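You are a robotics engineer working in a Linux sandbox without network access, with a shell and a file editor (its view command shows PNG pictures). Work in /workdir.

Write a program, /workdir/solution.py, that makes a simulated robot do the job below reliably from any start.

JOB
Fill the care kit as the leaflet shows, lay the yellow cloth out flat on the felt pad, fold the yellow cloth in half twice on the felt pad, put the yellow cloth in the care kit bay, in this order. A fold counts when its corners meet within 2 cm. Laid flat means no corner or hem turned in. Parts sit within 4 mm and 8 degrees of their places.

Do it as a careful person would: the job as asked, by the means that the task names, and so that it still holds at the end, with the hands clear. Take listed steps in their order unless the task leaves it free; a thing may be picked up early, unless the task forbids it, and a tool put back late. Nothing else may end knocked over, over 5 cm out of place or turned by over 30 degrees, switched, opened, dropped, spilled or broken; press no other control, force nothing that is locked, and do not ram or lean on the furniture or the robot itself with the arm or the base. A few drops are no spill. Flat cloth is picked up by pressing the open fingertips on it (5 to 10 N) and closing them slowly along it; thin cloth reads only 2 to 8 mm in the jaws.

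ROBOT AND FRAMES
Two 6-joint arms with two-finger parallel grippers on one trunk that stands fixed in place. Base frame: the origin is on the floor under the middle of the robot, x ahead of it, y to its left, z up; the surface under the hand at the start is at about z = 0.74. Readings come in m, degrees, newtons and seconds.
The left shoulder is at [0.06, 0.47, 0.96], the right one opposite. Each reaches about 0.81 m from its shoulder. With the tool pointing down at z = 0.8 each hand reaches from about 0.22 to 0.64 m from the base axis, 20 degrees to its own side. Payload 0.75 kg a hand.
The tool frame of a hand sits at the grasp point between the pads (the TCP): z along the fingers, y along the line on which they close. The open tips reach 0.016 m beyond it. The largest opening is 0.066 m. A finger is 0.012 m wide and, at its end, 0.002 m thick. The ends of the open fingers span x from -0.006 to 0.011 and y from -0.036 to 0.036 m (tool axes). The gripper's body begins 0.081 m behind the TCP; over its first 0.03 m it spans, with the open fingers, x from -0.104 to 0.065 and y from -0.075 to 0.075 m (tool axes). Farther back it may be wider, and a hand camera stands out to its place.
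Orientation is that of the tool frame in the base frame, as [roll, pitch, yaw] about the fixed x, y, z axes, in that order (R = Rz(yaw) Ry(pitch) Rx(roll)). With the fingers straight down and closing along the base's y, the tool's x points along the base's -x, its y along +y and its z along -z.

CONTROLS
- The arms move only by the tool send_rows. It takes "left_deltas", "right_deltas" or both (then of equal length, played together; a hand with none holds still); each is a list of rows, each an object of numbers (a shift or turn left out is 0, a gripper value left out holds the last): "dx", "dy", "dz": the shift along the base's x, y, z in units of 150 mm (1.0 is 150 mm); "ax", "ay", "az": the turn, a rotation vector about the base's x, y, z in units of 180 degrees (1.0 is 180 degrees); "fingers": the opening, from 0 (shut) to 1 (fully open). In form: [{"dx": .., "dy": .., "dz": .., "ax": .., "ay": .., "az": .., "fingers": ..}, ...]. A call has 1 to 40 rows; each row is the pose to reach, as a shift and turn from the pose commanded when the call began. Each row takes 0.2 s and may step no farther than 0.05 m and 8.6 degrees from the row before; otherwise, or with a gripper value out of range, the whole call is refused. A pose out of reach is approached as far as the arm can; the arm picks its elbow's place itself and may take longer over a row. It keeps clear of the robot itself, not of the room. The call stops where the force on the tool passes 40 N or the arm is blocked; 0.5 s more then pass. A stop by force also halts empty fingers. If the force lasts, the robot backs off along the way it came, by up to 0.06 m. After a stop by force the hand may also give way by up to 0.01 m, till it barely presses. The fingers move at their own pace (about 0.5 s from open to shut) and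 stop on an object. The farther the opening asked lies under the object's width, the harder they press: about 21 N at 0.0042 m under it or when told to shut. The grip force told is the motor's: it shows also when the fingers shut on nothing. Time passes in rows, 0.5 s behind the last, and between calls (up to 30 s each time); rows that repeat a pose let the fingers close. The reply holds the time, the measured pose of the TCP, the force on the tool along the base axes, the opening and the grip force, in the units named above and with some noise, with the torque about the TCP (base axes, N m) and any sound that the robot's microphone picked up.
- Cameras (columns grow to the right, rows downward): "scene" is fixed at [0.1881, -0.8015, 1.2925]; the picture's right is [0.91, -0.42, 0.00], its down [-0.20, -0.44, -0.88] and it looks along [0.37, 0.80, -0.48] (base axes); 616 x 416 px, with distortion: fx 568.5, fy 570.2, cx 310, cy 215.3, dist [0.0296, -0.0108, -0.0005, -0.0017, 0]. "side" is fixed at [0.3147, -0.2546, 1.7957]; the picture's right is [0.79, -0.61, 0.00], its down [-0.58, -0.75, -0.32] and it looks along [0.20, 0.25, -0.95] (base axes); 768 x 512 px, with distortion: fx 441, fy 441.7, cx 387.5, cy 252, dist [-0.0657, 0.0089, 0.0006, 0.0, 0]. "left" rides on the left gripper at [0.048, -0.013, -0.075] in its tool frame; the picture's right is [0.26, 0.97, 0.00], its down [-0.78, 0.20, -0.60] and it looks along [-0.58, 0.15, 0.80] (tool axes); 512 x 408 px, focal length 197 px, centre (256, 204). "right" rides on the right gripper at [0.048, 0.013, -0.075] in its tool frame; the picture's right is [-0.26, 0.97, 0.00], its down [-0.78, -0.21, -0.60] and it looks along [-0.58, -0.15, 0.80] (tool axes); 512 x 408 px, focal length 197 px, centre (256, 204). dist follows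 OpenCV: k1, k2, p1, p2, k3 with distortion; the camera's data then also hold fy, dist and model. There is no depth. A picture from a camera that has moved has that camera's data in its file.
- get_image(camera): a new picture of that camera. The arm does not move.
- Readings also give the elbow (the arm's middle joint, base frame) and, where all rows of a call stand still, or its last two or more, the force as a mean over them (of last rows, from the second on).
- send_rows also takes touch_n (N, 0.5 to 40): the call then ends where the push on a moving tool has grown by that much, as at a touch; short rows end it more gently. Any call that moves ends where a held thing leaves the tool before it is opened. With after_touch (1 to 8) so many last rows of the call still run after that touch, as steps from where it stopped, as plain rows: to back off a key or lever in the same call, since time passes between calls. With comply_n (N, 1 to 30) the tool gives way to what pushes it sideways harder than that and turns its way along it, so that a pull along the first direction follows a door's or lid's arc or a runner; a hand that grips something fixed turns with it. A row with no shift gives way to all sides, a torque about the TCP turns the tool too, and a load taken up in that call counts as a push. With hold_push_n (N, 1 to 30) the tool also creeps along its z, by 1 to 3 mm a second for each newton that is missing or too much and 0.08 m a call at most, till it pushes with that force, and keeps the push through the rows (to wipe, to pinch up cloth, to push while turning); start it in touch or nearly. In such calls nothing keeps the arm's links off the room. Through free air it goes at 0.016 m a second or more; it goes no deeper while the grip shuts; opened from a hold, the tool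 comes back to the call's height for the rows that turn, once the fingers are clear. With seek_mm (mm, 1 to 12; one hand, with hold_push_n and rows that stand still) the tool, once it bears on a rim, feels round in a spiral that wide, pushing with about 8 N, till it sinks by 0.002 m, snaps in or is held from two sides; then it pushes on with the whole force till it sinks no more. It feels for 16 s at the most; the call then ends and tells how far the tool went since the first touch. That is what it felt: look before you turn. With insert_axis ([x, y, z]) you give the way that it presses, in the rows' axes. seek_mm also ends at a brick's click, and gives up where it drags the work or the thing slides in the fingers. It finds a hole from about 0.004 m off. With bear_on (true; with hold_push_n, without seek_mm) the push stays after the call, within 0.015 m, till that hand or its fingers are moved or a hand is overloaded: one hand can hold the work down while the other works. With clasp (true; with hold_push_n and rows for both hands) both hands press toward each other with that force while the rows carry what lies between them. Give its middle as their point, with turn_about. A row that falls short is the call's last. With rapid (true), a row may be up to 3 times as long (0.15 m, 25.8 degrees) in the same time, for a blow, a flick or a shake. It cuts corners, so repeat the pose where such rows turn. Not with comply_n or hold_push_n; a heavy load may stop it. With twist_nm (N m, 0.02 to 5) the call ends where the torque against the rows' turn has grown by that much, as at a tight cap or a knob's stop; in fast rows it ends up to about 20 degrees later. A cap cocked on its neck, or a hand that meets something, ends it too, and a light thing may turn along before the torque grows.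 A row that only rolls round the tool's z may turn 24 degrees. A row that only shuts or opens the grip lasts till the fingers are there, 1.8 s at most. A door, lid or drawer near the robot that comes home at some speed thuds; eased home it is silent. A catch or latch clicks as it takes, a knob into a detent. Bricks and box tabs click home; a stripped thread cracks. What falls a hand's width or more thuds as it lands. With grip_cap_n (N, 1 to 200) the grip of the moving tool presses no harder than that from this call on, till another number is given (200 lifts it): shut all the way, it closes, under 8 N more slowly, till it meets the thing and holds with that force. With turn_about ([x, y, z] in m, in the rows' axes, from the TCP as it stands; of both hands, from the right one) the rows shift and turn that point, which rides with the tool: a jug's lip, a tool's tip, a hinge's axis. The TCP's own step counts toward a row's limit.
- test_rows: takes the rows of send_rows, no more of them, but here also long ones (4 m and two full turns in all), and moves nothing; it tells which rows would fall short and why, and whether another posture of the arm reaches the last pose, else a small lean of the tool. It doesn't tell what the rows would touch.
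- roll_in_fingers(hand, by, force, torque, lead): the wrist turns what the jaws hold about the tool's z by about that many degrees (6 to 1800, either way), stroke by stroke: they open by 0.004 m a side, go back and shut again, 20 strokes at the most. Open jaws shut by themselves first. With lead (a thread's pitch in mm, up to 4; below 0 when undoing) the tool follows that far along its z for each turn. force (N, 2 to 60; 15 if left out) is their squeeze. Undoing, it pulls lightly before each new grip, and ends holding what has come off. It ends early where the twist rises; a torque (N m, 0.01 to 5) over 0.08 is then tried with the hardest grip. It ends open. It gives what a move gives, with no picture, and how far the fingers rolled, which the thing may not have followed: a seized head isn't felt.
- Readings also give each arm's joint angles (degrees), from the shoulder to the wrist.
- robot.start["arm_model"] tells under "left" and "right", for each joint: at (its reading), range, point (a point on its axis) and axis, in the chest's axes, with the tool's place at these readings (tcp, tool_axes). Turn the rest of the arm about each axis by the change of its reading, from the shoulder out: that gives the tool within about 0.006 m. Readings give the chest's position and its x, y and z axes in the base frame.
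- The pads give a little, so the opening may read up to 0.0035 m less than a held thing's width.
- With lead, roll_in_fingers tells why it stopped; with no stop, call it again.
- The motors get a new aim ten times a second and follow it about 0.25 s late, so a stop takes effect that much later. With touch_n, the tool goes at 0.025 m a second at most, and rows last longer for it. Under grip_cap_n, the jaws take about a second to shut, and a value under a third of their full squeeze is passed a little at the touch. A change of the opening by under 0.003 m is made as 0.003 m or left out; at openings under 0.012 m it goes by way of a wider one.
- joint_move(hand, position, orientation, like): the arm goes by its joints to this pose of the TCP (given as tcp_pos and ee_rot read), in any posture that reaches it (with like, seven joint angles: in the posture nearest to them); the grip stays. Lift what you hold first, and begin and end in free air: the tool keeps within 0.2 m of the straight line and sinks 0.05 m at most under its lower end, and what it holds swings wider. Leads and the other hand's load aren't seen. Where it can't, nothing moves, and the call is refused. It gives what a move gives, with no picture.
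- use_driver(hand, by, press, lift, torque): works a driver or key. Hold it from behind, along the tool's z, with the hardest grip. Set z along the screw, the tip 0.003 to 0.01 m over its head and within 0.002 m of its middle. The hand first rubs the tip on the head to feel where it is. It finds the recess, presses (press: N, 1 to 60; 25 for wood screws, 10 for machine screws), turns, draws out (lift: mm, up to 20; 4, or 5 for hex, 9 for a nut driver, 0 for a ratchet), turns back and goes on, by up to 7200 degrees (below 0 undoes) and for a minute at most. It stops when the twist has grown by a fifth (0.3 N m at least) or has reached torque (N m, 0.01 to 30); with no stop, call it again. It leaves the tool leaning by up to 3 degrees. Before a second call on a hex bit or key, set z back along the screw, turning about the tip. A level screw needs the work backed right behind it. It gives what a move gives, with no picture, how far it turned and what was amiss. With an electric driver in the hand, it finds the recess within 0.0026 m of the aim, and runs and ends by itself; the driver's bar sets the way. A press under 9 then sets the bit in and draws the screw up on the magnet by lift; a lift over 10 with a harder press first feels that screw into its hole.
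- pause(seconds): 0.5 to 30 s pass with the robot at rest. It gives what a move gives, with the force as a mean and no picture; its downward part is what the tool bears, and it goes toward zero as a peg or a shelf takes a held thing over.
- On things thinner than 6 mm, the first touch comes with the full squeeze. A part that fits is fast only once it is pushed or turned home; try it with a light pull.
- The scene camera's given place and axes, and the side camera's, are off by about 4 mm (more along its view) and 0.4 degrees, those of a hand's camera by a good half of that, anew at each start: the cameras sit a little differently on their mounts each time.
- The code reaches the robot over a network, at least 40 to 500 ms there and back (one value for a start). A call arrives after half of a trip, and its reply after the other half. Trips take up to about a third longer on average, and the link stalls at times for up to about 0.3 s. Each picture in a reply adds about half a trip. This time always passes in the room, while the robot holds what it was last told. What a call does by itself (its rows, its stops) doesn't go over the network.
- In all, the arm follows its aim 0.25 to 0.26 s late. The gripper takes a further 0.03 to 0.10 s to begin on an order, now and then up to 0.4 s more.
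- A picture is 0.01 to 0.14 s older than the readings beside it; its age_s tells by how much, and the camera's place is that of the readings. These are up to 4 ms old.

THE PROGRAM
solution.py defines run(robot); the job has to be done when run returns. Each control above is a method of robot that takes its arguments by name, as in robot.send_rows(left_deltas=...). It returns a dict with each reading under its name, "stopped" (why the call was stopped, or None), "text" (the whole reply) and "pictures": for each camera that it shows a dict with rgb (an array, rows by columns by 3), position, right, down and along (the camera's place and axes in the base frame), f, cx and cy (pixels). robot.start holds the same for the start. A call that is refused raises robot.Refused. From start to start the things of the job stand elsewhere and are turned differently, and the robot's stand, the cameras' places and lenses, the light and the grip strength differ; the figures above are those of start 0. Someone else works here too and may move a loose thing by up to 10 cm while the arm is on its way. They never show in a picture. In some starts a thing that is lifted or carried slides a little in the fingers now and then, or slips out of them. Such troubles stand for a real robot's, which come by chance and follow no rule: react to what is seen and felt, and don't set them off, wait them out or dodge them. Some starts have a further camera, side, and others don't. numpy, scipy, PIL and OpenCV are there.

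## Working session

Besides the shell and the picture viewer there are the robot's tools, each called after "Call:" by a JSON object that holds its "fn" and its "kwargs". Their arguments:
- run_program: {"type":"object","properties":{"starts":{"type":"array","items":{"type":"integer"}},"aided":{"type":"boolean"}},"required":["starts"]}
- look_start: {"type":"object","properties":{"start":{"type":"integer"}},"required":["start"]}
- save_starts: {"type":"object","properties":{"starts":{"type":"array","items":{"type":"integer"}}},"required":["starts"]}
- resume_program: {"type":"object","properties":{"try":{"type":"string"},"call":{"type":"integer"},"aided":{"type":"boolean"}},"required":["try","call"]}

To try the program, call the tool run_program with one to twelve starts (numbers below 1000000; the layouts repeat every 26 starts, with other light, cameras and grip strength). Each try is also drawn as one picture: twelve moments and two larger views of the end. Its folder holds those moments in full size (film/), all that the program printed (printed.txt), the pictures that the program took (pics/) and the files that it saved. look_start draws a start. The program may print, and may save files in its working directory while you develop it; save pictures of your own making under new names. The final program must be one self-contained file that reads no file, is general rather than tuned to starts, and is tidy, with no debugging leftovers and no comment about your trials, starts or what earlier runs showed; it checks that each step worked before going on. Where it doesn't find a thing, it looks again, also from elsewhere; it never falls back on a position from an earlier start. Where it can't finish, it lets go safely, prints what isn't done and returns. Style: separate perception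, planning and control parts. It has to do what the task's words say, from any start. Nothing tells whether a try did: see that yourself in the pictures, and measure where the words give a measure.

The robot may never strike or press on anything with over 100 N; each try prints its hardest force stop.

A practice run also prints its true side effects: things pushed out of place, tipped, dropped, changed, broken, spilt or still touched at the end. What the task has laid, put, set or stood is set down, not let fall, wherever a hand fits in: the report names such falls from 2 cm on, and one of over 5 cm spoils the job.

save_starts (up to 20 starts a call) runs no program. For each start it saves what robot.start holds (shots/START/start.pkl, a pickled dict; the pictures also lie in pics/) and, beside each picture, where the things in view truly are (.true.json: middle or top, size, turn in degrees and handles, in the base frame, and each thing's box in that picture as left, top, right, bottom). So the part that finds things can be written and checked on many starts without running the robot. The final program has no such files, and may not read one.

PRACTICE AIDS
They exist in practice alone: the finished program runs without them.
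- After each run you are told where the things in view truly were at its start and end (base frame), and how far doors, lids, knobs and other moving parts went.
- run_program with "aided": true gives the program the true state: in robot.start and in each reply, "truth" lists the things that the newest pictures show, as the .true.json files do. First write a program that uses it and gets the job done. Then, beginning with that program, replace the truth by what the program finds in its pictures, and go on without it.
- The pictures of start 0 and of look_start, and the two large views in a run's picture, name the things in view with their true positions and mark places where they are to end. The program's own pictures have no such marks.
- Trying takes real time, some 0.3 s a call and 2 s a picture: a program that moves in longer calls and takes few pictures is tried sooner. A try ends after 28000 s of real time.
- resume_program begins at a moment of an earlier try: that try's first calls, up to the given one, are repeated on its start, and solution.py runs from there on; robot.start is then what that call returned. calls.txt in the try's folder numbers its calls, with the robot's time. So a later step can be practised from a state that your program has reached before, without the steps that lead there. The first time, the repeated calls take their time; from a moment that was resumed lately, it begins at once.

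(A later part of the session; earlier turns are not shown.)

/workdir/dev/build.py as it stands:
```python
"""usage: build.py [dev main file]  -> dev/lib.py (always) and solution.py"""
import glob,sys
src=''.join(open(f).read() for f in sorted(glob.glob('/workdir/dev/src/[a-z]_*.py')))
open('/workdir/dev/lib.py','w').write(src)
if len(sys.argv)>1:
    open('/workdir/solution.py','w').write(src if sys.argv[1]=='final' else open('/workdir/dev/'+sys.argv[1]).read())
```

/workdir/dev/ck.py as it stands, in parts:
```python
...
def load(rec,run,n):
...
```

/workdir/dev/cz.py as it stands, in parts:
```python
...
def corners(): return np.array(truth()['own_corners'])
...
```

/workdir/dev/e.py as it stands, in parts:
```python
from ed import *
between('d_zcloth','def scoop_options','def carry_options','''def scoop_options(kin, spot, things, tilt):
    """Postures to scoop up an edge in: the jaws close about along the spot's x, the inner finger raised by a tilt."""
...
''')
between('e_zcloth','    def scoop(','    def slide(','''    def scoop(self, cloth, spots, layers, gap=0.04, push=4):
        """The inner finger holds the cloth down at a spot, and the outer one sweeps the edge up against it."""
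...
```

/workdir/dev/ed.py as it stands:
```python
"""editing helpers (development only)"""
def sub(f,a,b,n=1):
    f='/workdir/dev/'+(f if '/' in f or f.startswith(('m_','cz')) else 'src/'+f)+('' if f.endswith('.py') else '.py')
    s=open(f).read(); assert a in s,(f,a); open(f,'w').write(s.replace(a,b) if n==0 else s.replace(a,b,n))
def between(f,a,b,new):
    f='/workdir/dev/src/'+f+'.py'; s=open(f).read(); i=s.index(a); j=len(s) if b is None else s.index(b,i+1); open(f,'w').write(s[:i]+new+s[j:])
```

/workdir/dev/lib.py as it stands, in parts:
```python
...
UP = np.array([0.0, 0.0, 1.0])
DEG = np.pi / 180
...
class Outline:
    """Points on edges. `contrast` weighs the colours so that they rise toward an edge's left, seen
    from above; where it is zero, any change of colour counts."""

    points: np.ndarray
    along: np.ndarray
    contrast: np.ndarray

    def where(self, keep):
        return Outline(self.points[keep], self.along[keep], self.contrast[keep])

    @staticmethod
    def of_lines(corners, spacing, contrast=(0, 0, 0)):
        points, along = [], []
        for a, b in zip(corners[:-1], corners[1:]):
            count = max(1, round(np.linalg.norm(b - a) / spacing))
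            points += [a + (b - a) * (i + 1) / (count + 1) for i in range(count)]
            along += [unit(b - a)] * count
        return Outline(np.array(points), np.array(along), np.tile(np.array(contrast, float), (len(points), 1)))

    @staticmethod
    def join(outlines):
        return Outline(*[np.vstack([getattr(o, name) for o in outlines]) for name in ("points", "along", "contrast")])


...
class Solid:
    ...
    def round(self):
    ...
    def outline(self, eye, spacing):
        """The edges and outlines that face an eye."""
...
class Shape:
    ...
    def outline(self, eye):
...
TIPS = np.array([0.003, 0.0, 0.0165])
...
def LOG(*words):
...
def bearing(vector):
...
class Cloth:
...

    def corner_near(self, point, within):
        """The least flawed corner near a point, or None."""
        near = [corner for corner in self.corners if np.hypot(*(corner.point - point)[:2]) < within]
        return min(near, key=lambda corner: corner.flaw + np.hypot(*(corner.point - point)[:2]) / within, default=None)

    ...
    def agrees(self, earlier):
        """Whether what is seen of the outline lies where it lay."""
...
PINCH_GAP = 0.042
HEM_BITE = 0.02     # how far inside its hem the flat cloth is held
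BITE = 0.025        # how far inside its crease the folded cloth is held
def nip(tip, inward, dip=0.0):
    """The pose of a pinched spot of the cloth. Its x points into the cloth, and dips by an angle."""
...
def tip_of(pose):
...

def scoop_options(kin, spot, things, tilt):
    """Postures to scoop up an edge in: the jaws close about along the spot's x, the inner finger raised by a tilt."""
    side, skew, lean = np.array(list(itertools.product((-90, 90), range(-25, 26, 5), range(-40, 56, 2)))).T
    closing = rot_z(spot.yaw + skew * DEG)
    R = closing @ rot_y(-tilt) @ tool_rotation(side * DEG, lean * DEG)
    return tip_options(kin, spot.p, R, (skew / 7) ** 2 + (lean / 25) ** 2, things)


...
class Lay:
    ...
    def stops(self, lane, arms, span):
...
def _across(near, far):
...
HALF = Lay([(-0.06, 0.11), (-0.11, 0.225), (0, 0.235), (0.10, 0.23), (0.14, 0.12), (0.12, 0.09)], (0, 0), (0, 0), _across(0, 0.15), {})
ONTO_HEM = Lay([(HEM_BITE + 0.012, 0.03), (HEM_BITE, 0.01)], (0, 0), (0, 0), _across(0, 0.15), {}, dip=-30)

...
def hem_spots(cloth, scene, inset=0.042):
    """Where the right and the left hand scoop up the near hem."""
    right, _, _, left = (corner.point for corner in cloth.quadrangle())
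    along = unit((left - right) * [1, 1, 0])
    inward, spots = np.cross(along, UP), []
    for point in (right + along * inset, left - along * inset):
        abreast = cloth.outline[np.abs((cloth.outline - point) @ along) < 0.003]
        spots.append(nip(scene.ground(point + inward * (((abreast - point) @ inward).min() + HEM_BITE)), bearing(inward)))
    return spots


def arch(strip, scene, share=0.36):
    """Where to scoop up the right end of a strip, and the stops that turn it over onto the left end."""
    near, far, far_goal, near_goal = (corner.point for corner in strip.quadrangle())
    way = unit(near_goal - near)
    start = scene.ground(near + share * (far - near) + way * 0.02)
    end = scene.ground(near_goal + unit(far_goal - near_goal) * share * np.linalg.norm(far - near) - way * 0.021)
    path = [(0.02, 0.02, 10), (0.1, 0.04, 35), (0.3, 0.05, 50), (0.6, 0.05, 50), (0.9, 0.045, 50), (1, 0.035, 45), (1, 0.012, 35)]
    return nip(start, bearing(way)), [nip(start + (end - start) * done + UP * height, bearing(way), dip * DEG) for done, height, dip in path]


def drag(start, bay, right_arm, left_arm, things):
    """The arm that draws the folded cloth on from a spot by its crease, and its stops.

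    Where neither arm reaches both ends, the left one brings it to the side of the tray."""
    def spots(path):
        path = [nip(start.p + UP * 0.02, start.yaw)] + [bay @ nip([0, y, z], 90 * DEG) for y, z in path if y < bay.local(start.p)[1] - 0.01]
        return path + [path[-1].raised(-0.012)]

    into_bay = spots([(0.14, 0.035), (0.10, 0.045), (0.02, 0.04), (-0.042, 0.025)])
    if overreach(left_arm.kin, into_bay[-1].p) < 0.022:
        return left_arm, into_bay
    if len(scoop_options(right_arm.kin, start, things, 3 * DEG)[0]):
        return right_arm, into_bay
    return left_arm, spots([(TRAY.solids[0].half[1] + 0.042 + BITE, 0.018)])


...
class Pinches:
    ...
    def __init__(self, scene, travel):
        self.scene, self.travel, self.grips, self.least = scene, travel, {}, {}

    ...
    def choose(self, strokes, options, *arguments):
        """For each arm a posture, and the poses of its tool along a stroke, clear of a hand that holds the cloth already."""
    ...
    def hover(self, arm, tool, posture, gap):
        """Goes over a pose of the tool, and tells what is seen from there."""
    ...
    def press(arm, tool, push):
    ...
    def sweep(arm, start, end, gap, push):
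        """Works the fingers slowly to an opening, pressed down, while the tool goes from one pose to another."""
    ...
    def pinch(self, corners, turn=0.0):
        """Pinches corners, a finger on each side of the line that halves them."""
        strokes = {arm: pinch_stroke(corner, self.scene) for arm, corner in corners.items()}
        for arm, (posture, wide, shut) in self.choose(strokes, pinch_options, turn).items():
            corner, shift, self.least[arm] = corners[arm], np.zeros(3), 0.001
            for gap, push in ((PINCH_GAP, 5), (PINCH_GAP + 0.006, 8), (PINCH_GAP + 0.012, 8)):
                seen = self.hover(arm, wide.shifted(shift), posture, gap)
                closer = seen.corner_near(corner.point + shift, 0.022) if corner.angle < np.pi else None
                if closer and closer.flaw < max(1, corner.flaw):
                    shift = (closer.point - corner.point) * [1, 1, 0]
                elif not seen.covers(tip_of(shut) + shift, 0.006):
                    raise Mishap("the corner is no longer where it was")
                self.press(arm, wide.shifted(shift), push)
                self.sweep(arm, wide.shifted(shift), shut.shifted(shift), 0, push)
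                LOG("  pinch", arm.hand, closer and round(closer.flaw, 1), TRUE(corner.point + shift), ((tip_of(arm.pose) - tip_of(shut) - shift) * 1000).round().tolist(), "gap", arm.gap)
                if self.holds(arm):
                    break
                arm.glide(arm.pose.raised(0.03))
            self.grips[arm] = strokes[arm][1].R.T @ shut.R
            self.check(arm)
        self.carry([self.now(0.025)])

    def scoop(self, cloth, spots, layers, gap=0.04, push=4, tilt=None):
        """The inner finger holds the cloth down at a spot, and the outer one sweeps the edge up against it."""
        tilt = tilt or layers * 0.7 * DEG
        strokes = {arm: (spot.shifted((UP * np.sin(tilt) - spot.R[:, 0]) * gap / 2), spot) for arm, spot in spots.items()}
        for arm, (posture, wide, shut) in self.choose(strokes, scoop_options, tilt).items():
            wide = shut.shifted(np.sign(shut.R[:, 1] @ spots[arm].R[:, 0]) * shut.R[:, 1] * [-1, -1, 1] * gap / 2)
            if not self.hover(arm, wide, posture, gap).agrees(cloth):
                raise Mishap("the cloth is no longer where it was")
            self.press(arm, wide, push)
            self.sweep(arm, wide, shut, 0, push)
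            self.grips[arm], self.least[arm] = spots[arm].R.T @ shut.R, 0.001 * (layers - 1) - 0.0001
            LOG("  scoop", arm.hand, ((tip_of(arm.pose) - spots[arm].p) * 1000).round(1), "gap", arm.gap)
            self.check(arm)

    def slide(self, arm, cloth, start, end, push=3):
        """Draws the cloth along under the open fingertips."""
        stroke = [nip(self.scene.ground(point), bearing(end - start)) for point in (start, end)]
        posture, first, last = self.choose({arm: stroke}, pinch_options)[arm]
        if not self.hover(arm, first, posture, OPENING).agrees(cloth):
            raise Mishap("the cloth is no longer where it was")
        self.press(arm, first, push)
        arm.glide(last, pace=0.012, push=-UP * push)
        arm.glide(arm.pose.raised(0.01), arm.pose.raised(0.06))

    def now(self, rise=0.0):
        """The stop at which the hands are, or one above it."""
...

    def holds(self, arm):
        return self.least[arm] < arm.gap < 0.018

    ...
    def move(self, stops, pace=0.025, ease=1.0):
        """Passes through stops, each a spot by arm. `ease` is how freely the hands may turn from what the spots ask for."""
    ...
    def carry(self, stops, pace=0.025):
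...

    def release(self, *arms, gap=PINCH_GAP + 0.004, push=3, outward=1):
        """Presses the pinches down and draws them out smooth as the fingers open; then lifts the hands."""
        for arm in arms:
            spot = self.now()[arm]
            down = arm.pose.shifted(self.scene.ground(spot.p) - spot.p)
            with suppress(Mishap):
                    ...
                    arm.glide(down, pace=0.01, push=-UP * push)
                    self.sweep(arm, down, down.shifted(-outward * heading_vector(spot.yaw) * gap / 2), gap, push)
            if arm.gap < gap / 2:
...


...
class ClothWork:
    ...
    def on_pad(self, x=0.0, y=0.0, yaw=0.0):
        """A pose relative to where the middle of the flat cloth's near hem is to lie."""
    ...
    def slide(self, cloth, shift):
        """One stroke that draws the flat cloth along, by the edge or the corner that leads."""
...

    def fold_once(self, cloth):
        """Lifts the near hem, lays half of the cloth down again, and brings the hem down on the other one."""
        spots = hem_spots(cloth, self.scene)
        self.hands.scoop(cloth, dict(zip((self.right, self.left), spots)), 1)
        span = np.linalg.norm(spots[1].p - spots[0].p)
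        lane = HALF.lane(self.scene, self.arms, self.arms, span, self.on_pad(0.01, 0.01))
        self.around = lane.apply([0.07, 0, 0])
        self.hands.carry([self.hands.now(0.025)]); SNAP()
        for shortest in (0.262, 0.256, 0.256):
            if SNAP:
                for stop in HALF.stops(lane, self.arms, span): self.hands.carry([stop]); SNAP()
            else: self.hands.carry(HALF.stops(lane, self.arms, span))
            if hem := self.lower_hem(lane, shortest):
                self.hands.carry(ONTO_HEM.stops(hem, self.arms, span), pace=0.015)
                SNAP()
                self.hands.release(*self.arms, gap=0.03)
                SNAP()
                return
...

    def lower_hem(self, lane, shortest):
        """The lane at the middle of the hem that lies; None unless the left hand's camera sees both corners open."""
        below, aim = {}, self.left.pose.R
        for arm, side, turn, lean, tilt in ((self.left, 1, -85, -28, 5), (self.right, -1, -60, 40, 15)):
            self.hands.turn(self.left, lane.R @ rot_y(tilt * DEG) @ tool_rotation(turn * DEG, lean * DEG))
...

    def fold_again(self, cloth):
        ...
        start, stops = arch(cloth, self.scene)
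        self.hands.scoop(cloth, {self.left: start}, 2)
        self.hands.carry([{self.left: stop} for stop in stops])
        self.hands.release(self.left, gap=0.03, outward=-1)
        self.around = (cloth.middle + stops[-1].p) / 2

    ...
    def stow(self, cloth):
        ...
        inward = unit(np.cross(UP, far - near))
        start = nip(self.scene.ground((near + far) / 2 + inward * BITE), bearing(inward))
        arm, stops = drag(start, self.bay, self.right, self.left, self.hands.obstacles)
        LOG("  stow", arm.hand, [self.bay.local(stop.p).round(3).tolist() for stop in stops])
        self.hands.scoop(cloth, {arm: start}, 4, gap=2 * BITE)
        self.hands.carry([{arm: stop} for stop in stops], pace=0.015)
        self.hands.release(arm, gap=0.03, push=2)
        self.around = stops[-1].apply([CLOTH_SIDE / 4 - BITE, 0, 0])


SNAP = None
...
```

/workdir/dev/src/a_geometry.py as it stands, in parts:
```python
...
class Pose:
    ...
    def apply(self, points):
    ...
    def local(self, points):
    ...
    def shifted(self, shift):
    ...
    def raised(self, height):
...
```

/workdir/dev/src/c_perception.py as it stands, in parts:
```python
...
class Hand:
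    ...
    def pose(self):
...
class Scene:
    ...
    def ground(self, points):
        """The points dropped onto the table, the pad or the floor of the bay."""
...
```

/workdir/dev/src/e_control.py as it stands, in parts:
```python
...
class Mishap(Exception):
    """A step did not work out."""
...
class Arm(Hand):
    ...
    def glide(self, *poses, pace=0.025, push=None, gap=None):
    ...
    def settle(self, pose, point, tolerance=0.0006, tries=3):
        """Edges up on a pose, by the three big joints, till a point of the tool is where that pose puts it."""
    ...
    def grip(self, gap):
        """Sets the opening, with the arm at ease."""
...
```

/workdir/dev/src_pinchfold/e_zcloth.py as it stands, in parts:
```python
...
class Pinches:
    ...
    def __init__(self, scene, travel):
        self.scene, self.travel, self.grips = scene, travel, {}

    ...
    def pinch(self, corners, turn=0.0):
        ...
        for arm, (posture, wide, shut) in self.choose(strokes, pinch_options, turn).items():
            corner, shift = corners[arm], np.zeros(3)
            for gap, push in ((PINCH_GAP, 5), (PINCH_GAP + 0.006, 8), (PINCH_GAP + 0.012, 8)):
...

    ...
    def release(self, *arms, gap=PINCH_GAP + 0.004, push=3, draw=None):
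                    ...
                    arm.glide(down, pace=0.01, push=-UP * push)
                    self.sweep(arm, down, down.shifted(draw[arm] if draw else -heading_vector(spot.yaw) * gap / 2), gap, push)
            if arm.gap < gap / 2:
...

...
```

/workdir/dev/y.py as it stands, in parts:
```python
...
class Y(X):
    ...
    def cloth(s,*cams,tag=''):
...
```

View /workdir/view/a.png

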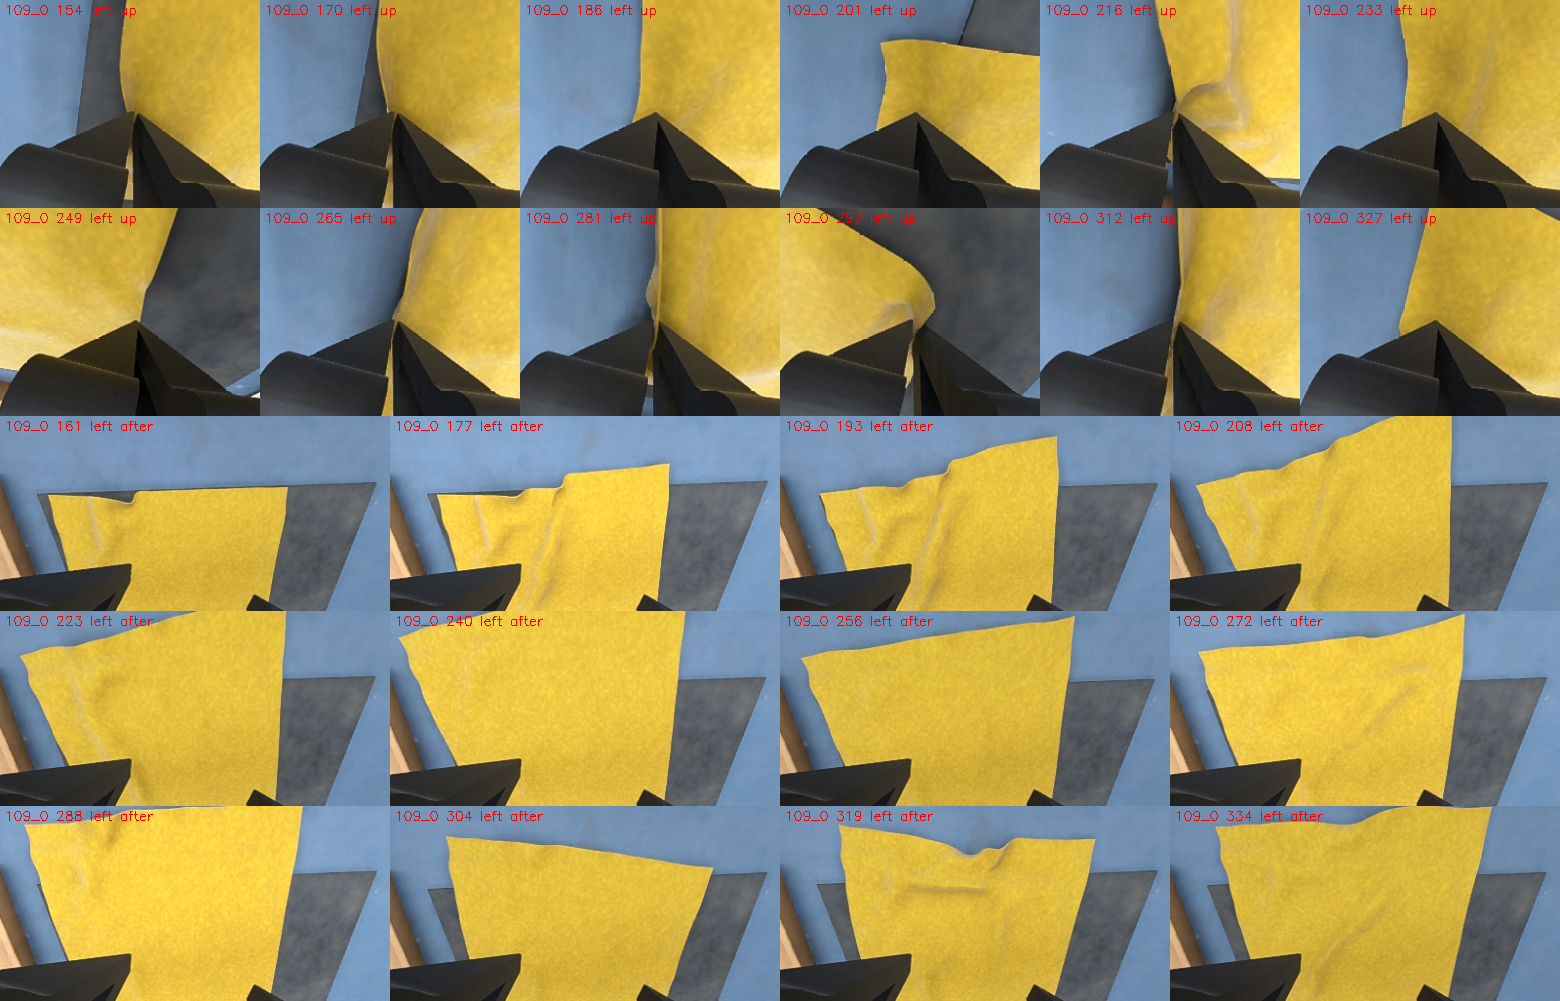

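```bash
cd /workdir/dev; cat > e2.py <<'E'
from ed import *
between('e_zcloth','    def scoop(','    def slide(','''    def scoop(self, cloth, spots, layers, sides=(-90, 90), push=5):
        """The inner finger holds the cloth down at a spot, and the outer one sweeps the edge up against it."""
        bite, tilt = BITES[layers], (0.9 + 0.5 * layers) * DEG
        gap = bite + 0.019
        strokes = {arm: (spot.shifted(-spot.R[:, 0] * gap / 2), spot) for arm, spot in spots.items()}
        for arm, (posture, _, shut) in self.choose(strokes, scoop_options, tilt, sides).items():
            spot, inward = spots[arm], shut.R[:, 1] * np.sign(shut.R[:, 1] @ spots[arm].R[:, 0])
            wide = shut.shifted(inward * [-1, -1, 1] * gap / 2)
            for deeper in (0, 0.002, 0.004):
                seen = self.hover(arm, wide, posture, gap)
                shift = bite + deeper - seen.depth(spot)
                if not seen.agrees(cloth) or abs(shift) > 0.02:
                    raise Mishap("the cloth is no longer where it was")
                self.press(arm, wide.shifted(spot.R[:, 0] * shift), push)
                self.sweep(arm, wide.shifted(spot.R[:, 0] * shift), shut.shifted(spot.R[:, 0] * shift), 0, push)
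                LOG("  scoop", arm.hand, round(shift * 1000), ((tip_of(arm.pose) - spot.p) * 1000).round(1), "gap", arm.gap)
                arm.glide(arm.pose.raised(0.02), pace=0.01)
                LOG("  lifted", arm.gap)
                if arm.gap > 0.0005 + 0.0008 * layers:
                    break
                arm.glide(arm.pose.raised(-0.012), gap=gap)
            else:
                raise Mishap("the edge of the cloth can't be taken up")
            self.grips[arm] = spot.R.T @ shut.R

''')
sub('e_zcloth','self.scene, self.travel, self.grips, self.least = scene, travel, {}, {}','self.scene, self.travel, self.grips = scene, travel, {}')
sub('e_zcloth','''    def holds(self, arm):
        return self.least[arm] < arm.gap < 0.018''','''    @staticmethod
    def holds(arm):
        return 0.0009 < arm.gap < 0.018''')
sub('e_zcloth','corner, shift, self.least[arm] = corners[arm], np.zeros(3), 0.001','corner, shift = corners[arm], np.zeros(3)')
sub('e_zcloth','    def release(','''    def leave(self, stop):
        """Sets scooped edges down at a stop, and draws the opened fingers out from under them."""
        self.carry([stop], pace=0.012)
        for arm, spot in stop.items():
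            arm.settle(Pose(arm.pose.R, spot.p - arm.pose.R @ TIPS), TIPS, 0.0015, 2)
        LOG("  leave", [((tip_of(arm.pose) - spot.p) * 1000).round().tolist() for arm, spot in stop.items()]); SNAP()
        for arm in stop:
            arm.grip(arm.gap + 0.012)
        backs = [{arm: spot.shifted(UP * rise - arm.pose.R[:, 2] * back) for arm, spot in self.now().items()} for back, rise in ((0.03, 0), (0.03, 0.05))]
        try:
            self.move(backs, pace=0.012, ease=0.3)
        finally:
            self.grips.clear()

    def release(''')
sub('e_zcloth',"push=3, outward=1):","push=3):")
sub('e_zcloth',"-outward * heading_vector","-heading_vector")
sub('d_zcloth','def scoop_options(kin, spot, things, tilt):','def scoop_options(kin, spot, things, tilt, sides=(-90, 90)):')
sub('d_zcloth','itertools.product((-90, 90), range(-25','itertools.product(sides if kin.side < 0 else (-90, 90), range(-25')
between('d_zcloth','HEM_BITE = ','\n\ndef nip','''BITES = {1: 0.021, 2: 0.02, 4: 0.025}      # how far inside their edge so many layers are scooped up
''')
sub('d_zcloth','[(HEM_BITE + 0.012, 0.03), (HEM_BITE, 0.01)], (0, 0), (0, 0), _across(0, 0.15), {}, dip=-30)','[(BITES[1] + 0.012, 0.03), (BITES[1], 0.007)], (0, 0), (0, 0), _across(0, 0.15), {}, dip=-35)')
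between('d_zcloth','    inward, spots = np.cross','def arch(','''    inward = np.cross(along, UP)
    spots = [nip(scene.ground(point + inward * BITES[1]), bearing(inward)) for point in (right + along * inset, left - along * inset)]
    return [spot.shifted(inward * (BITES[1] - cloth.depth(spot))) for spot in spots]


''')
sub('d_zcloth','way * 0.02)','way * BITES[2])')
sub('d_zcloth','way * 0.021)','way * BITES[2])')
sub('d_zcloth','(1, 0.012, 35)]','(1, 0.011, 40)]')
sub('d_zcloth','0.042 + BITE,','0.042 + BITES[4],')
sub('c_sight','    def corner_near(','''    def depth(self, spot):
        """How far back along its x the outline lies from a pose; infinite where that isn't seen."""
        points = spot.local(self.outline[~self.cut]) if self.found else np.zeros((0, 3))
        return -min(points[np.abs(points[:, 1]) < 0.004, 0], default=-np.inf)

    def corner_near(''')
between('g_cloth','    def fold_once','    def lower_hem','''    def fold_once(self, cloth):
        """Lifts the near hem, rolls half of the cloth over, and brings the hem down on the other one."""
        spots = hem_spots(cloth, self.scene)
        self.hands.scoop(cloth, dict(zip((self.right, self.left), spots)), 1, sides=[-90])
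        span = self.hands.span
        lane = HALF.lane(self.scene, self.arms, self.arms, span, self.on_pad(0.01, 0.01))
        self.around = lane.apply([0.07, 0, 0])
        for shortest in (0.262, 0.25):
            self.hands.carry(HALF.stops(lane, self.arms, span)); SNAP()
            if hem := self.lower_hem(lane, shortest):
                over, down = ONTO_HEM.stops(hem, self.arms, span)
                self.hands.carry([over], pace=0.015)
                self.hands.leave(down); SNAP()
                return
        raise Mishap("the lower corners don't lie open")

''')
sub('g_cloth',"((self.left, 1, -85, -28, 5), (self.right, -1, -60, 40, 15))","((self.left, 1, -85, -20, 5), (self.right, -1, -65, 34, 15))")
between('g_cloth','        self.hands.scoop(cloth, {self.left: start}, 2)','        self.around = (cloth.middle + stops','''        self.hands.scoop(cloth, {self.left: start}, 2)
        self.hands.carry([{self.left: stop} for stop in stops[1:-1]])
        self.hands.leave({self.left: stops[-1]})
''')
sub('g_cloth','inward * BITE)','inward * BITES[4])')
sub('g_cloth','4, gap=2 * BITE)','4)')
sub('g_cloth','CLOTH_SIDE / 4 - BITE,','CLOTH_SIDE / 4 - BITES[4],')
E
PYTHONPATH=. python e2.py; python build.py m_r.py; python - <<'E'
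import pickle,numpy as np
m=pickle.load(open('/workdir/shots/0/start.pkl','rb'))['arm_model']; print(m['left']['axis'][0],m['right']['axis'][0])
E
grep -n "BITE\b" src/*.py
```

```text
[0.0, 0.0, -1.0] [0.0, 0.0, 1.0]
```

Call:
{"fn": "resume_program", "kwargs": {"try": "102_start0", "call": 143, "aided": true}}

```text
start 0: the program ran to its end; ended at 338 s after 66 calls; force stops 0; side effects: none; picture: runs/110_start0/film.png
truly, at the start (base frame, m): care kit tray middle [0.501, -0.112, 0.753], turned -95.0 degrees; small oil bottle middle [0.746, -0.207, 0.783], turned -114.0 degrees; beeswax tin middle [0.707, -0.355, 0.752], turned -89.0 degrees; round wax dauber middle [0.672, -0.287, 0.776], turned -94.0 degrees; cork rubbing block middle [0.628, -0.389, 0.756], turned -110.0 degrees; cream filler stick middle [0.456, -0.35, 0.774], turned -77.0 degrees; orange filler stick middle [0.485, -0.291, 0.774], turned -77.0 degrees; red filler stick middle [0.496, -0.34, 0.774], turned -77.0 degrees; black filler stick middle [0.444, -0.301, 0.774], turned -77.0 degrees; yellow cloth middle [0.54, 0.24, 0.763], its own corners [[0.505, 0.229, 0.744], [0.56, 0.159, 0.744], [0.48, 0.21, 0.769], [0.612, 0.332, 0.748]], 20% lying open; felt pad top [0.555, 0.215, 0.743], turned -90.0 degrees; care kit bay top [0.448, -0.107, 0.746], turned -95.0 degrees; wax stick block middle [0.47, -0.32, 0.749], turned -77.0 degrees
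truly, at the end (base frame, m): care kit tray middle [0.501, -0.112, 0.753], turned -95.0 degrees; small oil bottle middle [0.746, -0.207, 0.783], turned -114.0 degrees; beeswax tin middle [0.707, -0.355, 0.752], turned -89.0 degrees; round wax dauber middle [0.672, -0.287, 0.776], turned -94.0 degrees; cork rubbing block middle [0.628, -0.389, 0.756], turned -110.0 degrees; cream filler stick middle [0.456, -0.35, 0.774], turned -77.0 degrees; orange filler stick middle [0.485, -0.291, 0.774], turned -77.0 degrees; red filler stick middle [0.496, -0.34, 0.774], turned -77.0 degrees; black filler stick middle [0.444, -0.301, 0.774], turned -77.0 degrees; yellow cloth middle [0.475, 0.281, 0.75], its own corners [[0.417, 0.354, 0.756], [0.406, 0.339, 0.753], [0.408, 0.332, 0.748], [0.42, 0.355, 0.746]], 25% lying open; felt pad top [0.555, 0.215, 0.743], turned -90.0 degrees; care kit bay top [0.448, -0.107, 0.746], turned -95.0 degrees; wax stick block middle [0.47, -0.32, 0.749], turned -77.0 degrees
real 196 sim 337.6 calls 209 pics 17
```

```bash
cd /workdir; cut -c1-250 runs/110*/log.txt; cd dev; CROP="60:260,100:400" python raw.py 110 snap 4 400; ADD=1 python raw.py 110 lower_hem,fold_again 3 530
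```

```text
[147] t=234 fold_once
  choose 2.3 [[53.0, 62.0, 50.0, 22.0, 46.0, -50.0], [24.0, 29.0, 114.0, 24.0, 32.0, -86.0]]
  scoop right 0 [-3.9  4.4  2.2] gap 0.002
  lifted 0.0018
   reg left tray r0 sup 0.73 n 88 chi 0.9
  scoop left 0 [ 0.  -2.2  1.6] gap 0.002
  lifted 0.002
lane [0.4   0.199 0.743] 0 0.0
  snap [[520.0, 286.0, 832.0], [518.0, 110.0, 833.0]] [[410, 67, 744], [428, 322, 763], [525, 317, 850], [515, 74, 843]] 0.002 0.0018
[166] t=268 lower_hem
  below [([7.0, 131.0, -3.0], 2.3, [-21, 9, -23]), ([15.0, -140.0, -3.0], 0.8, [5, -7, -4])]
  snap [[520.0, 285.0, 832.0], [518.0, 110.0, 833.0]] [[405, 65, 744], [409, 336, 760], [527, 316, 848], [515, 74, 842]] 0.002 0.0018
[173] t=286 lower_hem
   reg left tray r0 sup 0.77 n 50 chi 0.9
  below [([-5.0, 145.0, -3.0], 0.5, [-14, 9, -20]), ([11.0, -141.0, -3.0], 0.9, [5, -6, -4])]
  leave [[-0.0, 1.0, 0.0], [-0.0, 0.0, 2.0]]
  snap [[419.0, 293.0, 750.0], [428.0, 114.0, 752.0]] [[405, 65, 744], [409, 336, 760], [416, 325, 769], [425, 81, 771]] 0.002 0.0018
  snap [[411.0, 300.0, 827.0], [414.0, 99.0, 822.0]] [[405, 64, 744], [408, 336, 760], [409, 330, 753], [419, 69, 749]] 0.014 0.014
ck 186
shape 0.515 [145. 287.] [142, 287, 135, 282] 0.97 [0.6, 0.4, 0.9, 0.7] [[-6, 2], [122, -6], [126, 20], [-8, 18]] (0.5, [[0, 0, 0], [3, 272, 16], [4, 266, 9], [14, 5, 5]], [9, 16, 261, 266, 267, 272])
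[192] t=313 fold_again
  choose 0.0 [[46.0, 59.0, 51.0, -1.0, 71.0, 46.0]]
  scoop left 3 [-1.8  2.3  1.7] gap 0.0028
  lifted 0.0024
  leave [[-1.0, -0.0, 2.0]]
  snap [[451.0, 329.0, 756.0], [380.0, -470.0, 982.0]] [[431, 335, 786], [407, 339, 754], [408, 332, 748], [422, 335, 773]] 0.0024 0.014
shape 0.271 [152. 149.] [148, 151, 124, 145] 0.94 [0.5, 0.6, 0.5, 1.9] [[-11, -115], [138, -121], [123, 7], [-2, 6]] (0.25, [[0, 0, 0], [-11, -15, -3], [-9, -22, -8], [3, 1, -10]], [9, 10, 19, 22, 25, 26])
ck 209
```

View /workdir/view/a.png

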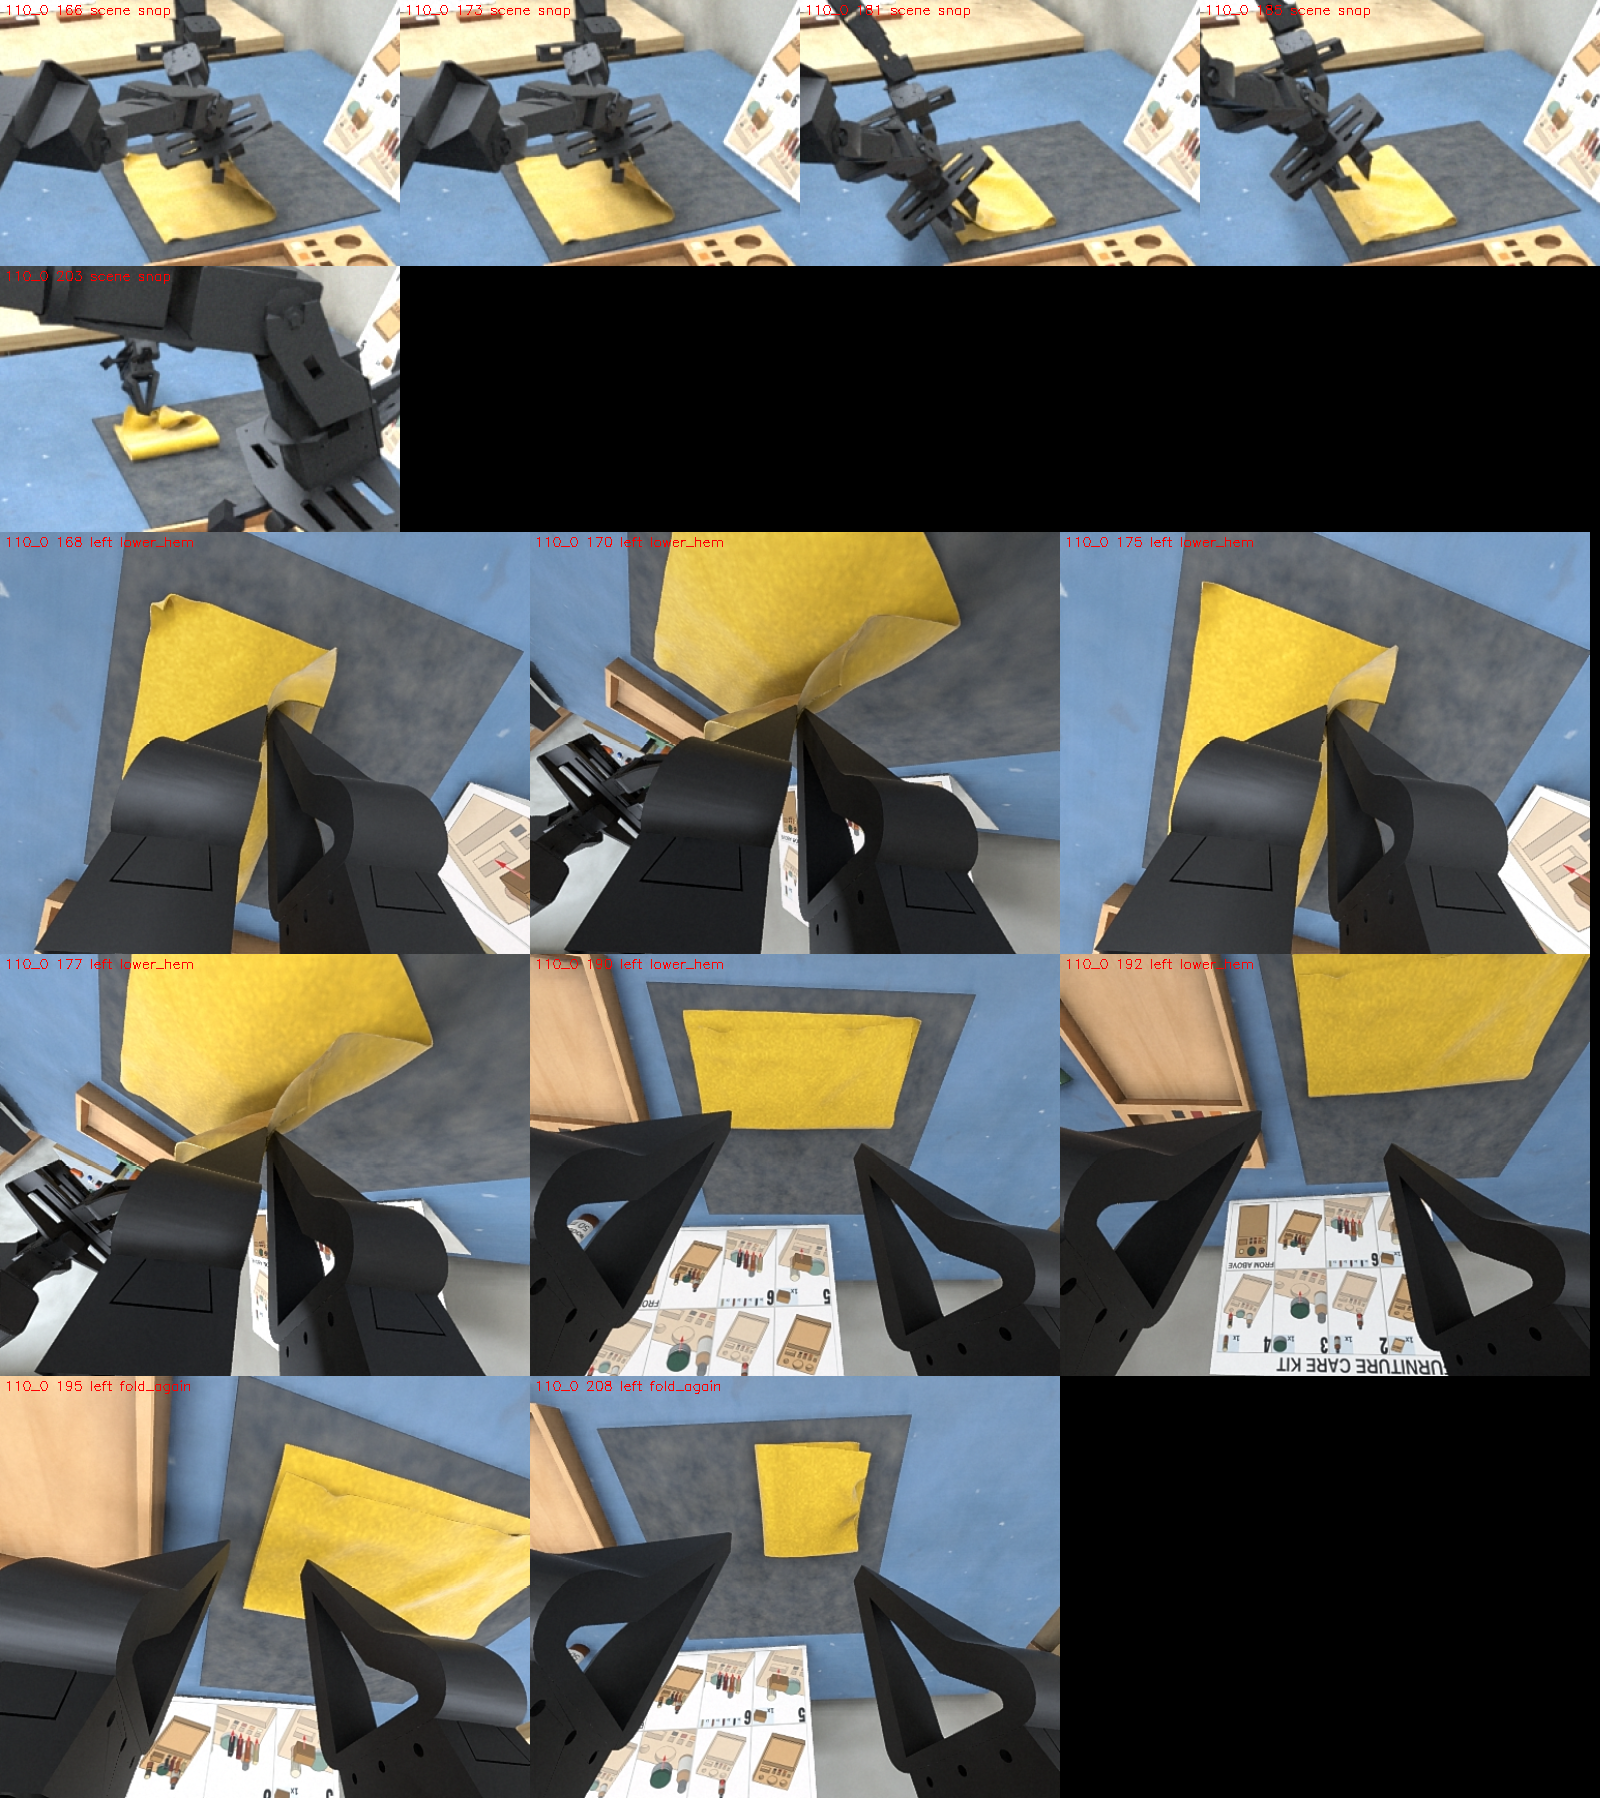

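```bash
cd /workdir/dev; ls; cat ../runs/023_start25/log.txt | cut -c1-190 | head -120
```

```text
__pycache__
build.py
ck.py
clothviews.pkl
common.py
cx.py
cy.py
cz.py
dbg.py
e.py
e1.py
e2.py
ed.py
film.py
g_cloth_old.py
lg.sh
lib.py
m_c0.py
m_c1.py
m_c2.py
m_c3.py
m_d1.py
m_d2.py
m_d3.py
m_d4.py
m_fill.py
m_r.py
m_settle.py
m_survey.py
m_x.py
o_ap.py
o_fp.py
o_hang.py
o_lh.py
o_lo.py
o_map.py
o_nb.py
o_t.py
o_tri.py
off.py
raw.py
rec.py
sh.py
sl.py
src
src_0730
src_pinchfold
ss.py
sum.sh
surv.pkl
t.py
t1.py
t10.py
t10b.py
t11.py
t12.py
t13.py
t14.py
t15.py
t16.py
t17.py
t18.py
t19.py
t2.py
t20.py
t21.py
t22.py
t23.py
t24.py
t25.py
t26.py
t3.py
t30.py
t4.py
t5.py
t6.py
t7.py
t8.py
t9.py
tips.py
v5.pkl
vc.py
vf.py
xlib.py
y.py
zm.py
   reg left pad r1 sup 0.60 n 79 chi 0.4
   reg left pad r1 sup 0.42 n 58 chi 2.7
   find leaflet [0.755 0.079 0.74 ] [3.7, 24184.1]
   find stick block [ 0.449 -0.375  0.74 ] [3.9, 5642.9]
   find small oil bottle [ 0.75 -0.33  0.74] [2.8, 2488.4]
   find beeswax tin [ 0.736 -0.412  0.74 ] [3.6, 3180.3]
   find round wax dauber [ 0.623 -0.338  0.74 ] [4.2, 2691.8]
   find cork rubbing block [ 0.55  -0.354  0.74 ] [4.5, 3024.9]
   stick cream filler stick [-0.1  2.7 -0.  -0.3]
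   stick orange filler stick [ 0.2 -0.6  1.9 -1.4]
   stick red filler stick [ 1.5 -0.6 -0.2 -1.3]
   stick black filler stick [-0.4 -0.5 -0.4  0.3]
small oil bottle ('right', 0, np.float64(40.0), np.float64(0.047)) 1.4 1.0 True
   refine [(0.62, [-1.3, -1.0, 0.0]), (0.69, [-1.3, -0.9, 0.0])] n 82 col 3.4 6431
  gripped 32.4 of 34.6
   held [(0.74, [0.1, 0.6, -0.1, -0.3, -0.2, -0.8]), (0.75, [0.0, 0.8, -0.0, -0.2, -0.2, -0.7])] n 102
   reg right tray r0 sup 0.80 n 113 chi 0.6
   held [(0.81, [0.1, 0.3, -0.1, 0.6, -0.2, 0.6]), (0.77, [0.1, 0.5, -0.1, 0.6, -0.2, 0.7])] n 109
   held [(0.66, [-0.1, 0.4, 0.1, -0.3, 0.4, -0.4]), (0.66, [-0.1, 0.5, 0.1, -0.2, 0.4, -0.4])] n 93
  before [-0.2 -0.3  2.2]
  down [-0.3  0.6 -6.5]
  floor [0.2 1.  0.2]
   reg right tray r0 sup 0.62 n 70 chi 0.2
 TRUE [116.1  62.2  12. ] 0 3.0 [0.537, -0.162, 0.753] 91.0 68
beeswax tin ('right', 0, np.float64(35.0), np.float64(0.023)) 1.0 3.4 True
   refine [(0.65, [-1.0, -0.1, -0.1]), (0.57, [-1.0, -0.1, -0.1])] n 73 col 3.9 5158
  gripped 49.5 of 50.4
   held [(0.76, [0.0, 0.4, -0.0, -0.1, -0.0, -0.3]), (0.78, [-0.0, 0.6, 0.0, -0.0, -0.0, -0.4])] n 97
   held [(0.8, [0.1, 0.4, -0.1, -0.1, -0.2, -0.1]), (0.75, [0.1, 0.5, -0.1, -0.1, -0.2, -0.3])] n 99
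   held [(0.77, [-0.1, 0.2, 0.0, 0.4, 0.2, -0.1]), (0.71, [-0.1, 0.5, 0.0, 0.5, 0.2, -0.3])] n 99
  before [-0.7 -0.   1.2]
  down [-0.5 -0.1 -6.8]
  floor [-0.2 -0.5  1.1]
   reg right tray r0 sup 0.64 n 112 chi 0.1
 TRUE [114.7   1.   17. ] 0 16.0 [0.537, -0.162, 0.753] 124.5 93
round wax dauber ('right', 0, np.float64(25.0), np.float64(0.04)) 0.4 0.4 True
   refine [(0.73, [1.3, 0.2, -0.1]), (0.63, [1.3, 0.3, -0.1])] n 61 col 4.1 3067
  gripped 22.6 of 24.4
   reg right tray r0 sup 0.77 n 79 chi 0.6
   held [(0.7, [0.1, -0.5, -0.1, -1.8, -0.4, 0.1]), (0.69, [0.2, 0.4, -0.1, -1.8, -0.4, 0.4])] n 61
   held [(0.82, [-0.0, 0.1, 0.0, 0.1, 0.0, 0.1]), (0.8, [0.2, 0.7, -0.1, 0.1, -0.1, 0.3])] n 70
   held [(0.7, [-0.0, 0.0, 0.0, 0.2, 0.1, 0.2]), (0.6, [0.0, -0.2, -0.0, 0.3, -0.0, -0.0])] n 59
  before [ 0. -0.  3.]
  down [ 0.7 -0.3 -5.8]
  floor [ 1.9 -0.3 -0.1]
   reg right tray r0 sup 0.74 n 125 chi 0.3
 TRUE [117.3 -60.6  12. ] 0 13.0 [0.537, -0.162, 0.753] 154.3 114
cork rubbing block ('right', 90, np.float64(15.0), np.float64(0.028)) 0.8 3.1 True
   refine [(0.63, [0.7, 0.8, -0.0]), (0.61, [0.8, 0.9, -0.0])] n 53 col 4.2 3731
  gripped 48.8 of 50.0
   held [(0.55, [-0.1, -1.2, -0.1, -0.7, 0.0, 1.1]), (0.82, [0.0, -3.1, 0.0, -2.4, 0.0, 2.7])] n 53
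   held [(0.64, [0.1, 0.1, -0.0, -0.5, -0.3, -0.1]), (0.69, [0.1, 0.5, -0.0, -0.4, -0.3, -0.1])] n 63
   held [(0.67, [-0.0, 0.4, 0.1, 0.9, -0.1, -0.1]), (0.67, [0.0, 0.6, 0.1, 1.0, -0.1, -0.3])] n 65
  before [-0.2  0.3  2.7]
  down [ 0.7  0.5 -2.7]
  floor [ 0.  -1.  -0.8]
   reg right tray r0 sup 0.80 n 322 chi 0.9
 TRUE [ 63.4 -56.9  12. ] 0 0.0 [0.537, -0.162, 0.753] 183.8 135
cream filler stick ('right', 0, np.float64(30.0), np.float64(0.049)) 1.7 0.8 True
   reg right tray r0 sup 0.77 n 62 chi 1.0
   refine [(0.75, [3.4, 1.1, 0.0]), (0.72, [3.4, 1.5, -0.1])] n 33 col 3.8 1380
  gripped 12.9 of 14.0
   held [(0.84, [0.0, -0.3, -0.0, -0.6, -0.1, 0.0]), (0.89, [0.0, -0.5, -0.0, -0.7, -0.0, -0.0])] n 48
   held [(0.38, [0.3, -0.0, -0.2, 0.8, -0.8, 0.5]), (0.49, [0.3, -2.0, -0.2, 0.2, -0.7, 0.6])] n 21
   held [(0.67, [-0.1, 0.5, 0.1, -0.2, 0.2, -0.9]), (0.7, [-0.1, 1.0, 0.1, 0.1, 0.2, -1.2])] n 38
  before [1.2 0.5 4.5]
  down [-0.4  0.3 -4. ]
  floor [ 0.7 -1.  -0. ]
 TRUE [68.  73.3 12. ] 0 -90.0 [0.537, -0.162, 0.753] 216.7 158
orange filler stick ('right', 0, np.float64(25.0), np.float64(0.049)) 1.4 2.7 True
   reg right tray r0 sup 0.79 n 85 chi 0.5
   refine [(0.8, [3.9, 0.1, 0.0]), (0.68, [4.0, 0.2, -0.0])] n 32 col 2.8 1233
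  gripped 12.9 of 14.0
   held [(0.75, [-0.1, -0.4, 0.2, -0.6, 0.4, 0.4]), (0.75, [0.0, -0.2, 0.1, -1.2, -0.0, 1.5])] n 36
   held [(0.69, [0.3, -0.0, -0.2, 0.8, -0.8, 0.2]), (0.76, [0.3, -1.5, -0.2, 0.7, -0.8, -0.6])] n 34
   held [(0.68, [-0.3, 0.8, 0.2, 1.0, 0.9, -0.4]), (0.72, [-0.4, 3.4, 0.2, 1.5, 0.8, -0.7])] n 36
  before [0.1 0.1 4.3]
  down [ 2.3  0.8 -1.4]
   held [(0.8, [-0.1, 0.0, 0.1, -0.2, 0.3, -0.3]), (0.73, [-0.1, 0.1, 0.1, -0.1, 0.3, -0.7])] n 41
  before [-0.4 -0.3  4.4]
  down [ 0.4  0.6 -2.9]
  floor [-0.3  0.2 -0.9]
 TRUE [68.2 46.1 12. ] 0 -90.0 [0.537, -0.162, 0.753] 255.9 187
red filler stick ('right', 0, np.float64(25.0), np.float64(0.049)) 0.9 2.4 True
   reg right tray r0 sup 0.65 n 47 chi 1.2
   refine [(0.76, [1.5, -0.4, -0.0]), (0.72, [1.5, -0.3, -0.0])] n 31 col 3.1 1233
  gripped 12.9 of 14.0
   held [(0.66, [-0.0, -0.3, 0.0, -1.0, 0.1, -0.2]), (0.68, [0.1, -0.9, 0.0, -1.8, -0.0, 0.5])] n 35
   held [(0.58, [0.2, 0.2, -0.1, 0.1, -0.4, -0.2]), (0.6, [0.3, 0.1, -0.1, -0.0, -0.6, 1.1])] n 29
   held [(0.69, [-0.1, 0.5, 0.1, 1.1, 0.2, 0.1]), (0.67, [-0.1, 1.9, 0.1, 1.2, 0.2, 0.6])] n 36
  before [-0.2 -1.5  2.8]
  down [2.3 0.7 0.1]
   held [(0.6, [-0.1, 0.7, 0.1, 1.0, 0.4, -0.4]), (0.7, [-0.1, 2.5, 0.1, 1.2, 0.3, 0.2])] n 32
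  before [-0.1 -1.2  2. ]
  down [ 2.2  0.  -1.1]
   held [(0.63, [-0.1, 0.5, 0.1, 0.4, 0.4, -0.5]), (0.63, [-0.1, 1.1, 0.1, 0.6, 0.3, -0.5])] n 34
  before [-0.5 -2.4  1.6]
  down [ 2.4 -1.3 -0.4]
   held [(0.54, [0.1, -0.1, 0.0, 0.1, -0.1, 0.2]), (0.59, [0.0, 1.7, 0.0, 2.7, 0.1, -2.4])] n 29
  before [2.  0.9 4.8]
  down [ 2.7  1.6 -1.1]
   held [(0.52, [-0.1, 0.6, 0.1, 0.7, 0.2, -0.4]), (0.59, [-0.1, 2.0, 0.1, 1.3, 0.3, -1.1])] n 28
  before [-1.6 -0.3  3.1]
  down [ 0.2  1.3 -1.2]
   held [(0.61, [-0.0, -0.2, 0.1, -0.5, 0.1, -0.0]), (0.53, [0.0, 2.7, 0.1, 1.8, 0.1, -1.7])] n 35
  before [ 1.5 -0.6  4.4]
  down [ 3.2  0.1 -0.8]
   held [(0.66, [-0.0, 0.3, 0.1, 0.7, 0.1, -0.1]), (0.69, [-0.0, 0.4, 0.1, 0.8, 0.1, -0.7])] n 38
  before [-0.3  1.   3. ]
  down [ 2.5  1.2 -1. ]
   held [(0.61, [-0.0, -0.2, 0.0, -0.4, 0.0, -0.0]), (0.5, [-0.1, 1.8, 0.1, 1.8, 0.3, -1.8])] n 34
  before [-0.2 -1.   1.6]
  down [0.1 0.5 0.3]
   held [(0.57, [0.1, -0.1, 0.0, -0.3, -0.1, 0.1]), (0.57, [-0.1, 2.5, 0.1, 1.7, 0.2, -1.4])] n 32
  before [ 1.4 -0.   3.5]
  down [ 3.3  1.9 -0.3]
   reg right tray r0 sup 0.75 n 234 chi 0.2
 TRUE [43.4 20.6 26. ] 90 91.0 [0.537, -0.162, 0.753] 342.4 255
black filler stick ('right', 0, np.float64(20.0), np.float64(0.049)) 0.7 2.4 True
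   refine [(0.83, [1.7, 1.3, 0.0]), (0.79, [1.7, 1.3, -0.0])] n 30 col 1.1 1079
```

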